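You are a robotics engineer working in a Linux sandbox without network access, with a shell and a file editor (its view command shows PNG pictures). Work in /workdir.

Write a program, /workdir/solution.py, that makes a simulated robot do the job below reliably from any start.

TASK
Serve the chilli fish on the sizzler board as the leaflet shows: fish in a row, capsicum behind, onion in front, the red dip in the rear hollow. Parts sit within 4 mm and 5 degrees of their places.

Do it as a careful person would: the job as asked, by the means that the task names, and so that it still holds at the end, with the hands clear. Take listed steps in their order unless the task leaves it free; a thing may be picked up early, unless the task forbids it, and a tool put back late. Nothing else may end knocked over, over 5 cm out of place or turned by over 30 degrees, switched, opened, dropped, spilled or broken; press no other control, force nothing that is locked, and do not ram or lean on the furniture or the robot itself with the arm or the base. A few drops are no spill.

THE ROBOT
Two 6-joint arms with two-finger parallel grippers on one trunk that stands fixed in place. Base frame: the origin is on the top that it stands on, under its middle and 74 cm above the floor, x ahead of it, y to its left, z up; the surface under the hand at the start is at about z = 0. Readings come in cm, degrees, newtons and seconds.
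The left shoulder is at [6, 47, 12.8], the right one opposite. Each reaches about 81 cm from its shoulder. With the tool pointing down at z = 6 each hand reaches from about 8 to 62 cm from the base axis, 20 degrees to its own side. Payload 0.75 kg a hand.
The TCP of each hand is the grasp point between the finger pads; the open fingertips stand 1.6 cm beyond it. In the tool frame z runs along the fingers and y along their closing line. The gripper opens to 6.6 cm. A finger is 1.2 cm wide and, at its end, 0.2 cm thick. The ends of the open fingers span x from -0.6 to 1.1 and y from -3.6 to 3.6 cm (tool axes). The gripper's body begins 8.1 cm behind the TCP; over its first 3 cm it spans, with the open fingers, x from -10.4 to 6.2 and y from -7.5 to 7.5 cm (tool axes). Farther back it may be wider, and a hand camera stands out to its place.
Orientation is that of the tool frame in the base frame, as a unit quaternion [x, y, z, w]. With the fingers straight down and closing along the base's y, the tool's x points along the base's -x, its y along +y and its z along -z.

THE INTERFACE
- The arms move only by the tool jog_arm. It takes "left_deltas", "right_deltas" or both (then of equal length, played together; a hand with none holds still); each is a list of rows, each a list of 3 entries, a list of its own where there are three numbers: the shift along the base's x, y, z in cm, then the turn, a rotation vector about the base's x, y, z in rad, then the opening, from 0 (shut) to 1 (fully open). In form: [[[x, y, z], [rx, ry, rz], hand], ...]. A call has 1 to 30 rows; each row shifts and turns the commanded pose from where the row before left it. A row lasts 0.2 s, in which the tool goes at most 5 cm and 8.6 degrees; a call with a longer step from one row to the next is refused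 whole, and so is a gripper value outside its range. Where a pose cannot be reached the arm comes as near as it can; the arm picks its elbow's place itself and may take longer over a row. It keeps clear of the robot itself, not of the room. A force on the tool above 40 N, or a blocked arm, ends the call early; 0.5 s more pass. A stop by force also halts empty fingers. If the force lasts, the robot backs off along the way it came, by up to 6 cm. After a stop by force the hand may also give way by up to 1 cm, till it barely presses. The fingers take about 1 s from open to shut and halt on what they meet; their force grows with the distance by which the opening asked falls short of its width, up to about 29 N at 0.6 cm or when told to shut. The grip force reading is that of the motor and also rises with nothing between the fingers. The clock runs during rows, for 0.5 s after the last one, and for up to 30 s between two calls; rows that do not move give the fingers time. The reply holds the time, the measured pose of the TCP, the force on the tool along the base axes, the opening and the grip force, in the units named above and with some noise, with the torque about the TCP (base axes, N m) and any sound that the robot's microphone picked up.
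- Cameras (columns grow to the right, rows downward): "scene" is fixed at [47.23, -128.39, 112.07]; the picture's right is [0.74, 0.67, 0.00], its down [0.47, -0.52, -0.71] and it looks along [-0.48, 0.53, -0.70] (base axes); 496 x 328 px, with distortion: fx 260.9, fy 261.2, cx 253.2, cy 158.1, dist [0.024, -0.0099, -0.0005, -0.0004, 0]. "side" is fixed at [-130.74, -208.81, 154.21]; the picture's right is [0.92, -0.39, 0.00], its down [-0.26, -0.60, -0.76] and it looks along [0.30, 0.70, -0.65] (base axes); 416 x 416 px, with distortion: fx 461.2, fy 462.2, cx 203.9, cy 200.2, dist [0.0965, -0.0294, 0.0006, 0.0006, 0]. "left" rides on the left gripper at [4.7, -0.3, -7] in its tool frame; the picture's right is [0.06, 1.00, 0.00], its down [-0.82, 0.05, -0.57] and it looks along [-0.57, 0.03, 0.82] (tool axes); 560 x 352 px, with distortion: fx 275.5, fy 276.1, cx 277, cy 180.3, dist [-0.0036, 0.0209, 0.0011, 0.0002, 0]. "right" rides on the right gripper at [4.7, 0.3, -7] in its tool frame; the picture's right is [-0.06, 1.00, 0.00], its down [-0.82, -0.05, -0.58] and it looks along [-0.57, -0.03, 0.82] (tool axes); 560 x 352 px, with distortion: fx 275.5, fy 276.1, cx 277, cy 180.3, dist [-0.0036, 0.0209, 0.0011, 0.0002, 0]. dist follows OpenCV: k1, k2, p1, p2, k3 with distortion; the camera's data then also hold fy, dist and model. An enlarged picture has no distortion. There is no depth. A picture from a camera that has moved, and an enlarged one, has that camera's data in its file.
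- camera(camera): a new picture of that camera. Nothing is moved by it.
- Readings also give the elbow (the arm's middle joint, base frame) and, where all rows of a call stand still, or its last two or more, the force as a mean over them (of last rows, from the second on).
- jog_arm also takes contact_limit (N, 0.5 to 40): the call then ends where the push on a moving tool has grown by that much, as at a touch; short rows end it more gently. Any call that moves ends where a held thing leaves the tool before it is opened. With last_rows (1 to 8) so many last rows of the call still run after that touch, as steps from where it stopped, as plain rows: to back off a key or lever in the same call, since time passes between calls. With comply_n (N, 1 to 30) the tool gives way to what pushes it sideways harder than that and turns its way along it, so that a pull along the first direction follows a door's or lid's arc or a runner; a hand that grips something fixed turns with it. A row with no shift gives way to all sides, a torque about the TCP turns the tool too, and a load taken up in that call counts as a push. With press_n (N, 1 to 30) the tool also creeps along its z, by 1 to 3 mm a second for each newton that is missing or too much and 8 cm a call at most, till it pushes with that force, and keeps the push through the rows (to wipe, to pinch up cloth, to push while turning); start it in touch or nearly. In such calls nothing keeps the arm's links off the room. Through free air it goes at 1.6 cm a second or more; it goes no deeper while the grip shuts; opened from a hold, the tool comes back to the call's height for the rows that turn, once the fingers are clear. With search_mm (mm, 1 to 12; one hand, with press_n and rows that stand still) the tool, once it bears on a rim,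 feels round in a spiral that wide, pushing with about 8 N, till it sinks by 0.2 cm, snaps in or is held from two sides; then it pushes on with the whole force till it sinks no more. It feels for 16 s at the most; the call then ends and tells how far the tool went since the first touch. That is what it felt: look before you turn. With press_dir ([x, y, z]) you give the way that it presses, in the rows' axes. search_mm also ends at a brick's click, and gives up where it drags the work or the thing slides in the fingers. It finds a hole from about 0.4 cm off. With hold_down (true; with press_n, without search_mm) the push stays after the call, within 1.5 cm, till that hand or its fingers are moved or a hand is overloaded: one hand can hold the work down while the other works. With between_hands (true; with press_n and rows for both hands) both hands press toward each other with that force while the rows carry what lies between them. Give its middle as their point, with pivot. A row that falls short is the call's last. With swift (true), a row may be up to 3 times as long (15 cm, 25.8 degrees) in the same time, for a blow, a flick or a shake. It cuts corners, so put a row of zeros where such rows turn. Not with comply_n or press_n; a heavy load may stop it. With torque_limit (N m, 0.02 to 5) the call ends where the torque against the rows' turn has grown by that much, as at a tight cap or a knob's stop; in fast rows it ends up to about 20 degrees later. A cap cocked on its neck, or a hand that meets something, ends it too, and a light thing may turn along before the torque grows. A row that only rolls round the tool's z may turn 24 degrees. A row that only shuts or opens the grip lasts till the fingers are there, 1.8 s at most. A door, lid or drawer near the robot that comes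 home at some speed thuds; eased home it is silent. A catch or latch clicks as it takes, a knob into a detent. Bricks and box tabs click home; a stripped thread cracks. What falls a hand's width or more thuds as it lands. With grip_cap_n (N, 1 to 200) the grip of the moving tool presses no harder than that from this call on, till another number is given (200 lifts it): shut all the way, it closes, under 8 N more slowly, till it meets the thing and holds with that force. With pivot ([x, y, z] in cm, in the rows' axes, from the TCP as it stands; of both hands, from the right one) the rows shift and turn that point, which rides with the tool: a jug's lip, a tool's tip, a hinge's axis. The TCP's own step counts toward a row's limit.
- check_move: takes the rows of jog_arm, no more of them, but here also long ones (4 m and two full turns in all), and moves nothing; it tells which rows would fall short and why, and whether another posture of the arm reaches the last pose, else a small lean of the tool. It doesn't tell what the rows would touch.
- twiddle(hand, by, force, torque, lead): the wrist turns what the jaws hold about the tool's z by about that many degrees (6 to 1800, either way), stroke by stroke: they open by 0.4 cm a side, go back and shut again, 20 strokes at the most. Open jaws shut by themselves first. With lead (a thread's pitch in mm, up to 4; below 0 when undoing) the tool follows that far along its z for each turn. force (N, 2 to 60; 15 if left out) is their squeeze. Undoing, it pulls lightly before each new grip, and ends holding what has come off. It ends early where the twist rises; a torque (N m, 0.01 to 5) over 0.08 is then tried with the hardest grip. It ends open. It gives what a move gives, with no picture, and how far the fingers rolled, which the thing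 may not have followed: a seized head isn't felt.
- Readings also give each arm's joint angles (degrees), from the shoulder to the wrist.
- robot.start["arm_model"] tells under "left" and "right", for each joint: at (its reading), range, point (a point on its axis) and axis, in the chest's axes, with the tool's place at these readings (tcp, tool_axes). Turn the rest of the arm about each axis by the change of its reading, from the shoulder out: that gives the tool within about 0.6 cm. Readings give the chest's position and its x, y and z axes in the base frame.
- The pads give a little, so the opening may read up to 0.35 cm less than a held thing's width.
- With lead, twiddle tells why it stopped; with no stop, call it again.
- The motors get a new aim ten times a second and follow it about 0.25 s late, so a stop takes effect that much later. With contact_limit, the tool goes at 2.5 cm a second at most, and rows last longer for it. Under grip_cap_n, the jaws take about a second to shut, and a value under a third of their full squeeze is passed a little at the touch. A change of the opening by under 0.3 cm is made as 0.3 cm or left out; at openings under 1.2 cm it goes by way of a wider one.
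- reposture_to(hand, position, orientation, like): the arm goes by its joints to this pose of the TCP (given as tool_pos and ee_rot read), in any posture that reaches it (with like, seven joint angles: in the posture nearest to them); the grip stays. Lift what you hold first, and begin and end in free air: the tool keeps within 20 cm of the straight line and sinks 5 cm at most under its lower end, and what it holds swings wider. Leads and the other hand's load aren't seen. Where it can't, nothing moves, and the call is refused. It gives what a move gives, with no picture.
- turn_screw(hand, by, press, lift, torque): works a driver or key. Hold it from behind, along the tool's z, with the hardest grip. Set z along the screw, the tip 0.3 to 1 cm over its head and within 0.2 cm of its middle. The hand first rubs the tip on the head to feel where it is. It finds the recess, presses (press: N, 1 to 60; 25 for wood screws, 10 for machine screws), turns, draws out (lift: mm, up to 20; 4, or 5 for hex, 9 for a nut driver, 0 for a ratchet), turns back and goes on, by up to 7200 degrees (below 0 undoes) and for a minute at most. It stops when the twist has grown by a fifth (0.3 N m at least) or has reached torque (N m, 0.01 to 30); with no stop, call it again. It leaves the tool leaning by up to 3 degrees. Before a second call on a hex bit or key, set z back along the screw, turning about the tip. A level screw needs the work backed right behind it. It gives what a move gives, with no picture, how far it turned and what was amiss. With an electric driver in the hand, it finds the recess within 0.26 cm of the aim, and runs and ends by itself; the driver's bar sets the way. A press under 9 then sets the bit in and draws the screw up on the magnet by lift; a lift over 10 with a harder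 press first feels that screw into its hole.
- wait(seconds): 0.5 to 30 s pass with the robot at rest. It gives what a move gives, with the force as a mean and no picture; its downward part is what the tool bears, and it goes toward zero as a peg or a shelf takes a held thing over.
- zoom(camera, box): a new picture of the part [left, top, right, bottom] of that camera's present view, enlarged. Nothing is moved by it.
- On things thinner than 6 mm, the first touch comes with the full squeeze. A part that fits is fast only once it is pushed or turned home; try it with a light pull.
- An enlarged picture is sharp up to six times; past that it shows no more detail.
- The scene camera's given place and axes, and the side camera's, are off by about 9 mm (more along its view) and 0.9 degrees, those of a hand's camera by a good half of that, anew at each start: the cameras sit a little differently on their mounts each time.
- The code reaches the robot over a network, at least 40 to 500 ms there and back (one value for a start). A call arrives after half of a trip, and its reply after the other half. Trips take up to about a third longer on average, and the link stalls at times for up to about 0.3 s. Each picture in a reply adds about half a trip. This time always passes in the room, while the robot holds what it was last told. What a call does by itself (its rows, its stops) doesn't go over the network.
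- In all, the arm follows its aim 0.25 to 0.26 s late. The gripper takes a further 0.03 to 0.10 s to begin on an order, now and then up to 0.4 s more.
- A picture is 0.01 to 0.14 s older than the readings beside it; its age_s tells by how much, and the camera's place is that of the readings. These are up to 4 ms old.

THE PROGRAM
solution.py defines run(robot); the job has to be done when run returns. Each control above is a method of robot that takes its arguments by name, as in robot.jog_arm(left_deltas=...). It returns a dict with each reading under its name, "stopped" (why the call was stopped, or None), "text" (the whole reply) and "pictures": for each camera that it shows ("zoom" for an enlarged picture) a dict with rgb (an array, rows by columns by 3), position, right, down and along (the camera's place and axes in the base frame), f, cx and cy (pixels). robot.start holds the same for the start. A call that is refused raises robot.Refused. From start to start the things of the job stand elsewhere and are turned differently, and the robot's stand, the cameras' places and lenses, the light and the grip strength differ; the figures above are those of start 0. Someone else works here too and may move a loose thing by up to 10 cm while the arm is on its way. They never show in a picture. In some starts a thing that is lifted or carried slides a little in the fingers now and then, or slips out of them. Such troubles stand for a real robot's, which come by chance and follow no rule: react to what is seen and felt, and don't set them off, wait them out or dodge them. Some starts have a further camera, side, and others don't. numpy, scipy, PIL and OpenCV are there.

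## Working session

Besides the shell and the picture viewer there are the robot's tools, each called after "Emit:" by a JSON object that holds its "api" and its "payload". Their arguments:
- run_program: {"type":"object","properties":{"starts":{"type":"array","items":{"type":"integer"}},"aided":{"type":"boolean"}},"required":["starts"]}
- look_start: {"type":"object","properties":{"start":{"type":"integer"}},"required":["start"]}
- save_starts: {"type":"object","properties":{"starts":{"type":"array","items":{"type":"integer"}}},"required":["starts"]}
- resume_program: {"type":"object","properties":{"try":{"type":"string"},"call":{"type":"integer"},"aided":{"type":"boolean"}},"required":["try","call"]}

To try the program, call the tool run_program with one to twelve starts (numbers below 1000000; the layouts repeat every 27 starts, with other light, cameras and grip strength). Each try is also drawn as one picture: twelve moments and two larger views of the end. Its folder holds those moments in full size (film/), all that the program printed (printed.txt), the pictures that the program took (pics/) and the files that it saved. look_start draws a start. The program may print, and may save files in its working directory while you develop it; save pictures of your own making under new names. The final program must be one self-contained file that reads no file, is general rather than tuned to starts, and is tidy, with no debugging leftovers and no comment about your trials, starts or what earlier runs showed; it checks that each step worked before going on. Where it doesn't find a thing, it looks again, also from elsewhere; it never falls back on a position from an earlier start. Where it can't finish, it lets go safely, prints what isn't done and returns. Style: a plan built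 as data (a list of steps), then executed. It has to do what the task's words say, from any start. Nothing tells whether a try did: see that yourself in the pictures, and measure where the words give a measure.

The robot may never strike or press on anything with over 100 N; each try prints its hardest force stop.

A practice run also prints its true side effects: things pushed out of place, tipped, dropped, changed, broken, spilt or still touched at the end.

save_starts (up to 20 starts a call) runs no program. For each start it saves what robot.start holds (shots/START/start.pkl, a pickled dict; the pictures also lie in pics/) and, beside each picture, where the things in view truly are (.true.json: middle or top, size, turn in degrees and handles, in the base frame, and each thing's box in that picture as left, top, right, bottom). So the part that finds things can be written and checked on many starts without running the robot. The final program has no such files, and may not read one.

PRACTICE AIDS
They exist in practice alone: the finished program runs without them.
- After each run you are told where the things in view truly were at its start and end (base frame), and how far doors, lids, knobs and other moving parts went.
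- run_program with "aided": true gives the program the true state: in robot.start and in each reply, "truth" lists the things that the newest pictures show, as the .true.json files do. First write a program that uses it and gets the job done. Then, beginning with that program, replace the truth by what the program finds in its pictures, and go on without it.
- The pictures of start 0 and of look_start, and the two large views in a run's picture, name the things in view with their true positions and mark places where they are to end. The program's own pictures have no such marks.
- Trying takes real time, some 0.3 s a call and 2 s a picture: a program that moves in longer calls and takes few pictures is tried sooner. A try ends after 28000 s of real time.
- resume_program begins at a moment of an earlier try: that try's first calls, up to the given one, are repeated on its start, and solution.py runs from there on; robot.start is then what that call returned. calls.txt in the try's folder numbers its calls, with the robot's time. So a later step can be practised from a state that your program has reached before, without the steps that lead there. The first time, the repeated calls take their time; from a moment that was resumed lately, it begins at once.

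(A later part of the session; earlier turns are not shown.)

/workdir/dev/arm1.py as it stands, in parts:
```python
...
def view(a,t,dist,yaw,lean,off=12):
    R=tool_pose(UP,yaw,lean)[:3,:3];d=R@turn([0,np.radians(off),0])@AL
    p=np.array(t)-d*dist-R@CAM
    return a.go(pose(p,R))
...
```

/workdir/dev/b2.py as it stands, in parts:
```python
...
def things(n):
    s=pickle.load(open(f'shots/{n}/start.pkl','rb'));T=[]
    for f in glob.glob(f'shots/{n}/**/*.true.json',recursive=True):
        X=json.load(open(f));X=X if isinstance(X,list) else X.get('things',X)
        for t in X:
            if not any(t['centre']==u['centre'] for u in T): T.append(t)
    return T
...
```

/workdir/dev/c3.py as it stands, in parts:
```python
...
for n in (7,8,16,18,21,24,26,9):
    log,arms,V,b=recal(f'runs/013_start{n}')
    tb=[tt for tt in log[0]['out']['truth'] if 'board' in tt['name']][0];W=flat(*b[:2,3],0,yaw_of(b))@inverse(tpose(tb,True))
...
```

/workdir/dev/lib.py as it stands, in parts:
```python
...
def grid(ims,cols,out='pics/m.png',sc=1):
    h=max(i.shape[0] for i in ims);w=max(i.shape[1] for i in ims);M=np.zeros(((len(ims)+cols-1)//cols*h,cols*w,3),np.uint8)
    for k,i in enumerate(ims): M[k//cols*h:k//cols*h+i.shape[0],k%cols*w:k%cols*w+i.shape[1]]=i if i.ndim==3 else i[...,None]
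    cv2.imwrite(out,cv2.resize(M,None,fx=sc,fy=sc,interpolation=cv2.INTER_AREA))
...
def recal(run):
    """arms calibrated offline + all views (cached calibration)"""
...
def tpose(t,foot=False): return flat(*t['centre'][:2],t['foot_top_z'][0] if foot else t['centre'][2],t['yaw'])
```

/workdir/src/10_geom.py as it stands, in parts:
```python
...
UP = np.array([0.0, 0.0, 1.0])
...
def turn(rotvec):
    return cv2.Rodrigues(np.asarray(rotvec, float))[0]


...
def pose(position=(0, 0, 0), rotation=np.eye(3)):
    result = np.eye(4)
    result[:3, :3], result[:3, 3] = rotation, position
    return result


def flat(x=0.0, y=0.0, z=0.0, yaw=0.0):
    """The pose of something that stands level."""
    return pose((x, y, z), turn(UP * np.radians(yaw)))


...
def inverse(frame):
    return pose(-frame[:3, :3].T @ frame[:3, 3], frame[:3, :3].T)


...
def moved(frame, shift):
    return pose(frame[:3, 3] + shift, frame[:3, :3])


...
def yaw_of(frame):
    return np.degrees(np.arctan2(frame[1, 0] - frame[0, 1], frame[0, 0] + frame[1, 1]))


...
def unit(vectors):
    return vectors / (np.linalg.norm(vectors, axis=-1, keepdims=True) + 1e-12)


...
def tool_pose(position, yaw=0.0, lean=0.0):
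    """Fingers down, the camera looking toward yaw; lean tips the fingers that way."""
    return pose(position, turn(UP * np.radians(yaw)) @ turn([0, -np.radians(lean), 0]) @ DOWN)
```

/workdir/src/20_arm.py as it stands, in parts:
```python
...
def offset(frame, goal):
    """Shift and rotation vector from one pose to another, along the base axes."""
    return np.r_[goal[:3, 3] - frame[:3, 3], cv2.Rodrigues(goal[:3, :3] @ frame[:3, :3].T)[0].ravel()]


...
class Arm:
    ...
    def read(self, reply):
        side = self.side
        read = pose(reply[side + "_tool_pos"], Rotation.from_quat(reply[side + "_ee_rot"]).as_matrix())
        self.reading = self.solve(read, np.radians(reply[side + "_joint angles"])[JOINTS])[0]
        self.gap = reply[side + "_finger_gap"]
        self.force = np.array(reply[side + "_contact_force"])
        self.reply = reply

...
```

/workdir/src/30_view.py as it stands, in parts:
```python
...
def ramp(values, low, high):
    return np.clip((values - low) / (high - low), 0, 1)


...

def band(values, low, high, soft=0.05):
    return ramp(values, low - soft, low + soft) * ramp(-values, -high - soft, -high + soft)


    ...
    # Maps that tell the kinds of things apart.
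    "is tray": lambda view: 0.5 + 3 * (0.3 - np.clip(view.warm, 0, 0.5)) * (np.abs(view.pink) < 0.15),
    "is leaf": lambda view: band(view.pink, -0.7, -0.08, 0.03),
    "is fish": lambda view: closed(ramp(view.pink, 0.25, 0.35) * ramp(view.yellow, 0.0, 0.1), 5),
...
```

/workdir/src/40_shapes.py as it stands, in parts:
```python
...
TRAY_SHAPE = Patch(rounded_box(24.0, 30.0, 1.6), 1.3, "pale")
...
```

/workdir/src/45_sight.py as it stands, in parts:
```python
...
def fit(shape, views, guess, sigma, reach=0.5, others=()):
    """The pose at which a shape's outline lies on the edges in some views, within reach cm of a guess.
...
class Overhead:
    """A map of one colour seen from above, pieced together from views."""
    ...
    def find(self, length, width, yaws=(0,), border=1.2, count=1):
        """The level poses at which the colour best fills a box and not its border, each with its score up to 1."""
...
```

```bash
cd /workdir; cat > dev/c5.py <<'E'
from lib import *
from b2 import things
ims=[]
for n in (7,8,16,18,21,24,26,9):
    log,arms,V,b=recal(f'runs/013_start{n}')
    T=things(n);tb=[tt for tt in T if 'board' in tt['name']][0];W=flat(*b[:2,3],0,yaw_of(b))@inverse(tpose(tb,True))
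    tt=[t for t in T if 'tray' in t['name']];print(n,[(t['name'],t['centre'],t['size'],t['yaw']) for t in tt])
    S=[v for v in V if v.tag in('survey','calib')]
    O=Overhead(S,'is tray',1)
    for f,sc in O.find(24,30,range(-120,-59,3),1.5,3):
        r=fit(TRAY_SHAPE,S,f,[2,2,.01,.001,.001,.1],1.2)
        e=[offset(W@tpose(t,True),r.frame) for t in tt if 'white' in t['name']]
        print('   %.2f share %.2f n %d'%(sc,r.share,r.count),r.frame[:2,3],yaw_of(r.frame).round(1),e and np.r_[e[0][:2],np.degrees(e[0][5])])
    ims.append(np.uint8(np.clip(O.value,0,1)*255).T[::-1,::-1])
    v=[v for v in V if v.tag=='survey' and v.arm.side=='right'][3]
grid(ims,4,sc=1.3)
E
time python3 dev/c5.py
```

```text
7 [('white food tray', [37.5, -35.5, 0.7], [24.0, 30.0, 1.3], -90.0)]
   0.55 share 0.70 n 1204 [36.318 33.238] -88.6 [-0.917 68.62   1.463]
   0.29 share 0.70 n 1366 [ 37.284 -35.391] -90.1 [ 0.05  -0.009  0.038]
   0.16 share 0.22 n 508 [36.754 17.782] -88.5 [-0.48  53.164  1.552]
8 [('white food tray', [32.5, -35.5, 0.7], [24.0, 30.0, 1.3], -90.0)]
   0.54 share 0.76 n 1295 [32.658 35.192] -100.3 [  0.46   70.531 -10.282]
   0.31 share 0.77 n 1349 [ 31.948 -35.398] -90.2 [-0.251 -0.06  -0.251]
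   0.18 share 0.32 n 410 [18.621 37.76 ] -100.5 [-13.577  73.098 -10.491]
16 [('white food tray', [37.5, -30.5, 0.7], [24.0, 30.0, 1.3], -90.0)]
   0.46 share 0.74 n 1414 [37.051 36.371] -89.9 [-0.189 66.911 -0.099]
   0.28 share 0.78 n 1514 [ 37.162 -30.559] -90.0 [-0.078 -0.02  -0.153]
   0.21 share 0.30 n 669 [59.273 -0.231] -96.7 [22.033 30.308 -6.864]
18 [('white food tray', [37.5, -25.5, 0.7], [24.0, 30.0, 1.3], -90.0)]
   0.56 share 0.81 n 1332 [37.382 43.665] -90.0 [ 0.221 69.22  -0.507]
   0.30 share 0.69 n 1305 [ 36.989 -25.571] -89.6 [-0.172 -0.016 -0.147]
   0.20 share 0.17 n 406 [38.395 29.591] -82.8 [ 1.234 55.147  6.704]
21 [('white food tray', [37.5, -30.5, 0.7], [24.0, 30.0, 1.3], -90.0)]
   0.48 share 0.69 n 1203 [36.756 39.029] -90.6 [-1.323 69.306 -0.752]
   0.33 share 0.66 n 1265 [ 38.158 -30.306] -89.5 [ 0.079 -0.029  0.363]
   0.24 share 0.33 n 399 [12.442  1.898] -87.8 [-25.637  32.174   2.031]
24 [('white food tray', [37.5, -20.5, 0.7], [24.0, 30.0, 1.3], -90.0)]
   0.61 share 0.74 n 1379 [36.957 46.391] -90.4 [ 0.004 66.88  -0.529]
   0.28 share 0.77 n 1412 [ 36.806 -20.551] -90.0 [-0.148 -0.063 -0.155]
   0.23 share 0.34 n 495 [22.714 46.576] -90.8 [-14.24   67.064  -0.989]
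26 [('white food tray', [38.3, -23.0, 0.7], [24.0, 30.0, 1.3], -84.0)]
   0.56 share 0.69 n 1185 [38.112 47.731] -95.4 [  0.113  71.55  -10.578]
   0.29 share 0.32 n 596 [ 37.507 -17.704] -87.6 [-0.492  6.114 -2.739]
   0.28 share 0.36 n 355 [10.349  6.042] -88.9 [-27.65   29.861  -4.013]
9 [('white food tray', [37.5, -30.5, 0.7], [24.0, 30.0, 1.3], -90.0)]
   0.59 share 0.67 n 1201 [38.241 41.377] -101.8 [  0.887  71.855 -11.639]
   0.29 share 0.62 n 1099 [ 37.103 -30.592] -89.9 [-0.25  -0.115  0.253]
   0.18 share 0.31 n 436 [24.408 44.326] -102.1 [-12.945  74.803 -11.893]
real	0m13.047s
user	0m12.449s
sys	0m0.711s
```

View /workdir/pics/m.png

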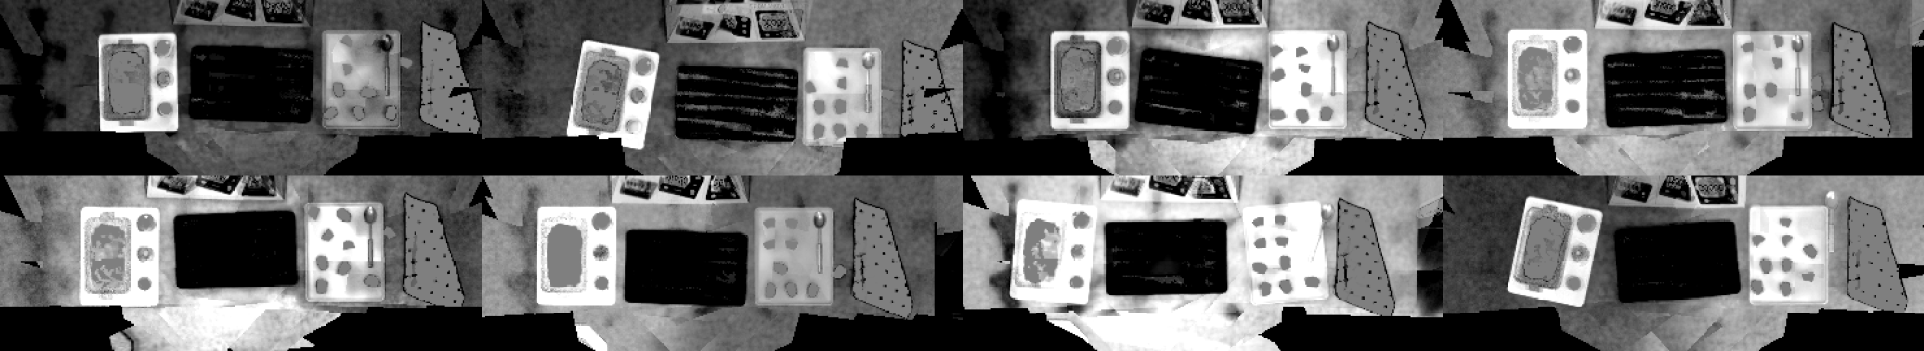

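```bash
cd /workdir; python3 - <<'E'
s=open('src/30_view.py').read()
s=s.replace('''    "is tray": lambda view: 0.5 + 3 * (0.3 - np.clip(view.warm, 0, 0.5)) * (np.abs(view.pink) < 0.15),
''','''    "is tray": tray_map,
''')
s=s.replace('''def band(values''','''def tray_map(view):
    """Less warm than what lies round it."""
    warm = np.clip(view.warm, -0.1, 0.6)
    return ramp(cv2.GaussianBlur(warm, (0, 0), 12) - cv2.GaussianBlur(warm, (0, 0), 1.5), -0.025, 0.025)


def band(values''')
open('src/30_view.py','w').write(s)
E
sed -i 's/3),1.5,3)/3),1.0,3)/' dev/c5.py; time python3 dev/c5.py | grep -v white
```

```text
   0.68 share 0.70 n 1204 [36.318 33.238] -88.6 [-0.917 68.62   1.463]
   0.53 share 0.70 n 1366 [ 37.284 -35.391] -90.1 [ 0.05  -0.009  0.038]
   0.32 share 0.07 n 193 [37.098  7.784] -91.8 [-0.136 43.166 -1.673]
   0.64 share 0.76 n 1295 [32.658 35.192] -100.3 [  0.46   70.531 -10.282]
   0.45 share 0.77 n 1349 [ 31.948 -35.398] -90.2 [-0.251 -0.06  -0.25 ]
   0.23 share 0.32 n 413 [18.801 37.702] -100.3 [-13.397  73.04  -10.282]
   0.67 share 0.74 n 1414 [37.051 36.371] -89.9 [-0.189 66.91  -0.099]
   0.53 share 0.78 n 1514 [ 37.162 -30.559] -90.0 [-0.078 -0.02  -0.153]
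   0.26 share 0.21 n 541 [36.855 21.078] -91.4 [-0.384 51.617 -1.613]
   0.75 share 0.81 n 1332 [37.382 43.665] -90.0 [ 0.221 69.22  -0.507]
   0.55 share 0.69 n 1305 [ 36.989 -25.571] -89.6 [-0.172 -0.016 -0.147]
   0.32 share 0.05 n 127 [35.42  17.458] -91.0 [-1.741 43.013 -1.49 ]
   0.60 share 0.69 n 1203 [36.756 39.029] -90.6 [-1.323 69.306 -0.752]
   0.58 share 0.66 n 1266 [ 38.158 -30.306] -89.5 [ 0.079 -0.029  0.363]
   0.35 share 0.12 n 316 [38.19  13.551] -90.4 [ 0.111 43.827 -0.538]
   0.75 share 0.74 n 1379 [36.957 46.391] -90.4 [ 0.004 66.88  -0.529]
   0.56 share 0.77 n 1412 [ 36.806 -20.551] -90.0 [-0.148 -0.063 -0.155]
   0.30 share 0.09 n 89 [ 32.655 -51.711] -89.8 [ -4.299 -31.222   0.038]
   0.71 share 0.69 n 1185 [38.112 47.731] -95.4 [  0.113  71.55  -10.578]
   0.54 share 0.72 n 1336 [ 37.919 -23.83 ] -84.7 [-0.08  -0.012  0.178]
   0.27 share 0.05 n 134 [36.528 22.506] -90.7 [-1.471 46.324 -5.785]
   0.77 share 0.67 n 1201 [38.241 41.377] -101.8 [  0.887  71.855 -11.639]
   0.50 share 0.62 n 1099 [ 37.103 -30.592] -89.9 [-0.25  -0.115  0.253]
   0.27 share 0.17 n 405 [ 37.69  -16.704] -92.4 [ 0.337 13.773 -2.214]
real	0m10.781s
user	0m10.707s
sys	0m0.536s
```

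```bash
cd /workdir; cat > dev/c6.py <<'E'
from lib import *
from b2 import things
def reach(sign,F):
    z=F[:3,2];d=F[:3,3]-19.97*z-[6,47*sign,12.8];r=np.linalg.norm(d)
    if r>60.5: return r,999,999
    rho=np.hypot(*d[:2]);phi=np.arctan2(d[2],rho)-np.arccos((r*r+30.03**2-30.58**2)/(2*r*30.03))
    f=np.r_[d[:2]/rho*np.cos(phi),np.sin(phi)]
    return r,np.degrees(np.arccos(f@z)),np.degrees(np.arccos(unit(np.cross(f,z))@F[:3,1]))
def tip_pose(p,yaw,lean=0,roll=0):
    R=tool_pose(UP,yaw,lean)[:3,:3]@turn([np.radians(roll),0,0]);return pose(np.array(p,float)-R@[.3,0,1.6],R)
print(tip_pose([0,6.5,.5],0,0,21)[:3,2],tip_pose([0,6.5,.5],180,0,21)[:3,2])
for n in range(27):
    T=things(n);B=tpose([t for t in T if 'board' in t['name']][0],True);D=tpose([t for t in T if 'dish' in t['name']][0],True)
    G=B@flat(-4.5,2.6,1.4);s=''
    for lean in(0,10,20,30):
        g=tip_pose([.2,6.5,.5],0,lean,21)
        if g[1,2]>0: g=tip_pose([.2,6.5,.5],0,lean,-21)
        s+=' | %d: '%lean+' '.join('%.0f/%.0f/%.0f'%reach(1,moved(F@g,UP*h)) for F,h in((D,0),(G,5)))
    print(n,B[:2,3],round(yaw_of(B)),D[:2,3],round(yaw_of(D)),s)
E
python3 dev/c6.py
```

```text
[ 0.    -0.358 -0.934] [ 0.     0.358 -0.934]
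0 [36.5 14.7] -90 [37.8 53.8] 4  | 0: 39/64/41 57/102/58 | 10: 36/55/52 55/95/65 | 20: 33/49/68 54/89/73 | 30: 30/45/87 52/85/82
1 [33.7  3.3] -92 [38.5 41.8] 0  | 0: 35/57/30 62/999/999 | 10: 32/47/41 60/104/51 | 20: 29/39/58 57/92/60 | 30: 25/34/82 55/84/70
2 [35.5  7.4] -93 [39.2 48.6] -3  | 0: 39/63/39 61/999/999 | 10: 36/54/50 59/102/58 | 20: 33/48/66 57/93/65 | 30: 30/44/85 55/86/74
3 [36.2  8.1] -89 [37.4 48.6] -4  | 0: 37/62/41 60/112/49 | 10: 34/54/53 58/99/56 | 20: 31/48/68 56/90/64 | 30: 29/45/88 54/83/74
4 [36.3  2.2] -87 [36.6 42.7] -2  | 0: 34/57/34 63/999/999 | 10: 31/48/46 61/999/999 | 20: 28/41/62 59/93/55 | 30: 24/37/85 56/83/65
5 [36.1  8.1] -87 [38.2 49.4] -10  | 0: 40/66/45 60/109/48 | 10: 37/58/56 57/97/55 | 20: 34/52/71 55/88/64 | 30: 32/49/89 53/81/73
6 [31.6 -1.9] -94 [33.  36.9] 1  | 0: 29/50/27 64/999/999 | 10: 25/41/37 62/999/999 | 20: 22/33/55 60/97/53 | 30: 18/28/83 58/86/64
7 [35.9 -1.6] -92 [36.6 36.8] 1  | 0: 32/52/24 67/999/999 | 10: 29/42/35 64/999/999 | 20: 25/33/52 62/999/999 | 30: 22/27/80 60/94/59
8 [30.1 -2.9] -92 [33.6 38.7] -10  | 0: 32/56/36 64/999/999 | 10: 29/48/48 61/999/999 | 20: 26/41/65 59/92/52 | 30: 23/38/88 56/81/63
9 [35.2  3.7] -85 [38.6 45. ] -11  | 0: 39/63/41 61/999/999 | 10: 36/55/52 59/98/48 | 20: 33/48/67 56/87/57 | 30: 30/45/86 54/78/68
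10 [34.1 13.7] -85 [38.6 52.3] 0  | 0: 39/64/41 54/96/54 | 10: 36/56/53 52/88/61 | 20: 33/49/67 50/82/70 | 30: 31/46/86 49/77/80
11 [35.4  7.9] -96 [36.5 48.3] 7  | 0: 34/58/35 61/999/999 | 10: 31/49/47 59/105/60 | 20: 28/42/64 58/96/67 | 30: 25/38/86 56/89/76
12 [35.8  9. ] -87 [39.7 49.1] -4  | 0: 40/64/40 59/106/50 | 10: 37/56/51 57/95/56 | 20: 34/49/66 55/87/65 | 30: 31/45/85 53/81/75
13 [30.8 -2.3] -84 [32.6 38.3] -9  | 0: 31/55/35 62/999/999 | 10: 28/47/47 59/96/40 | 20: 24/40/64 56/82/50 | 30: 21/37/88 54/72/61
14 [35.5  8.8] -88 [37.5 45.1] 0  | 0: 35/58/35 59/106/50 | 10: 32/50/47 57/95/57 | 20: 29/42/63 55/87/65 | 30: 26/38/85 53/81/75
15 [35.6 13.5] -91 [38.2 54.9] -3  | 0: 41/67/46 57/102/58 | 10: 38/60/57 55/94/64 | 20: 35/54/71 54/88/72 | 30: 33/50/88 52/84/81
16 [33.8  3. ] -97 [37.5 40.1] 0  | 0: 34/55/29 63/999/999 | 10: 30/45/40 61/999/999 | 20: 27/37/57 59/99/61 | 30: 24/32/82 57/90/70
17 [35.3  8. ] -82 [37.2 48.5] 6  | 0: 35/58/35 58/102/45 | 10: 32/50/47 55/91/52 | 20: 29/42/63 53/82/61 | 30: 26/38/86 51/75/72
18 [35.   7.4] -88 [38.  47.3] 0  | 0: 37/60/37 59/108/48 | 10: 33/52/49 57/96/55 | 20: 30/45/64 55/87/64 | 30: 27/41/86 53/81/73
19 [34.8  3.5] -88 [37.5 40.1] 0  | 0: 34/55/29 62/999/999 | 10: 30/45/40 59/101/50 | 20: 27/37/57 57/89/58 | 30: 24/32/82 55/81/68
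20 [29.3 -0.5] -91 [32.  35.8] 2  | 0: 27/49/25 61/999/999 | 10: 24/39/35 59/97/47 | 20: 21/31/52 56/86/56 | 30: 17/26/81 54/77/66
21 [38.3  3. ] -88 [36.6 42.4] -1  | 0: 34/56/33 64/999/999 | 10: 31/47/45 62/999/999 | 20: 27/40/61 60/100/54 | 30: 24/36/85 58/88/65
22 [34.3  8.1] -92 [37.5 45.1] 0  | 0: 35/58/35 59/108/52 | 10: 32/50/47 57/97/58 | 20: 29/42/63 55/89/66 | 30: 26/38/85 53/83/76
23 [35.   3.7] -95 [38.2 42.6] 2  | 0: 35/56/30 63/999/999 | 10: 31/47/41 61/999/999 | 20: 28/38/58 59/98/61 | 30: 25/34/82 57/90/70
24 [33.9 12.8] -92 [37.5 50.1] 0  | 0: 37/62/40 56/100/57 | 10: 34/54/52 54/93/64 | 20: 31/47/67 53/87/72 | 30: 28/44/87 51/83/82
25 [35.7 17. ] -88 [37.3 54.8] 0  | 0: 40/66/45 55/98/60 | 10: 37/58/56 53/91/67 | 20: 34/52/71 51/86/75 | 30: 31/49/89 50/82/84
26 [36.2 13.8] -88 [37.6 52.1] -4  | 0: 39/65/44 57/101/56 | 10: 36/57/56 55/93/63 | 20: 34/51/70 53/87/71 | 30: 31/48/89 51/82/80
```

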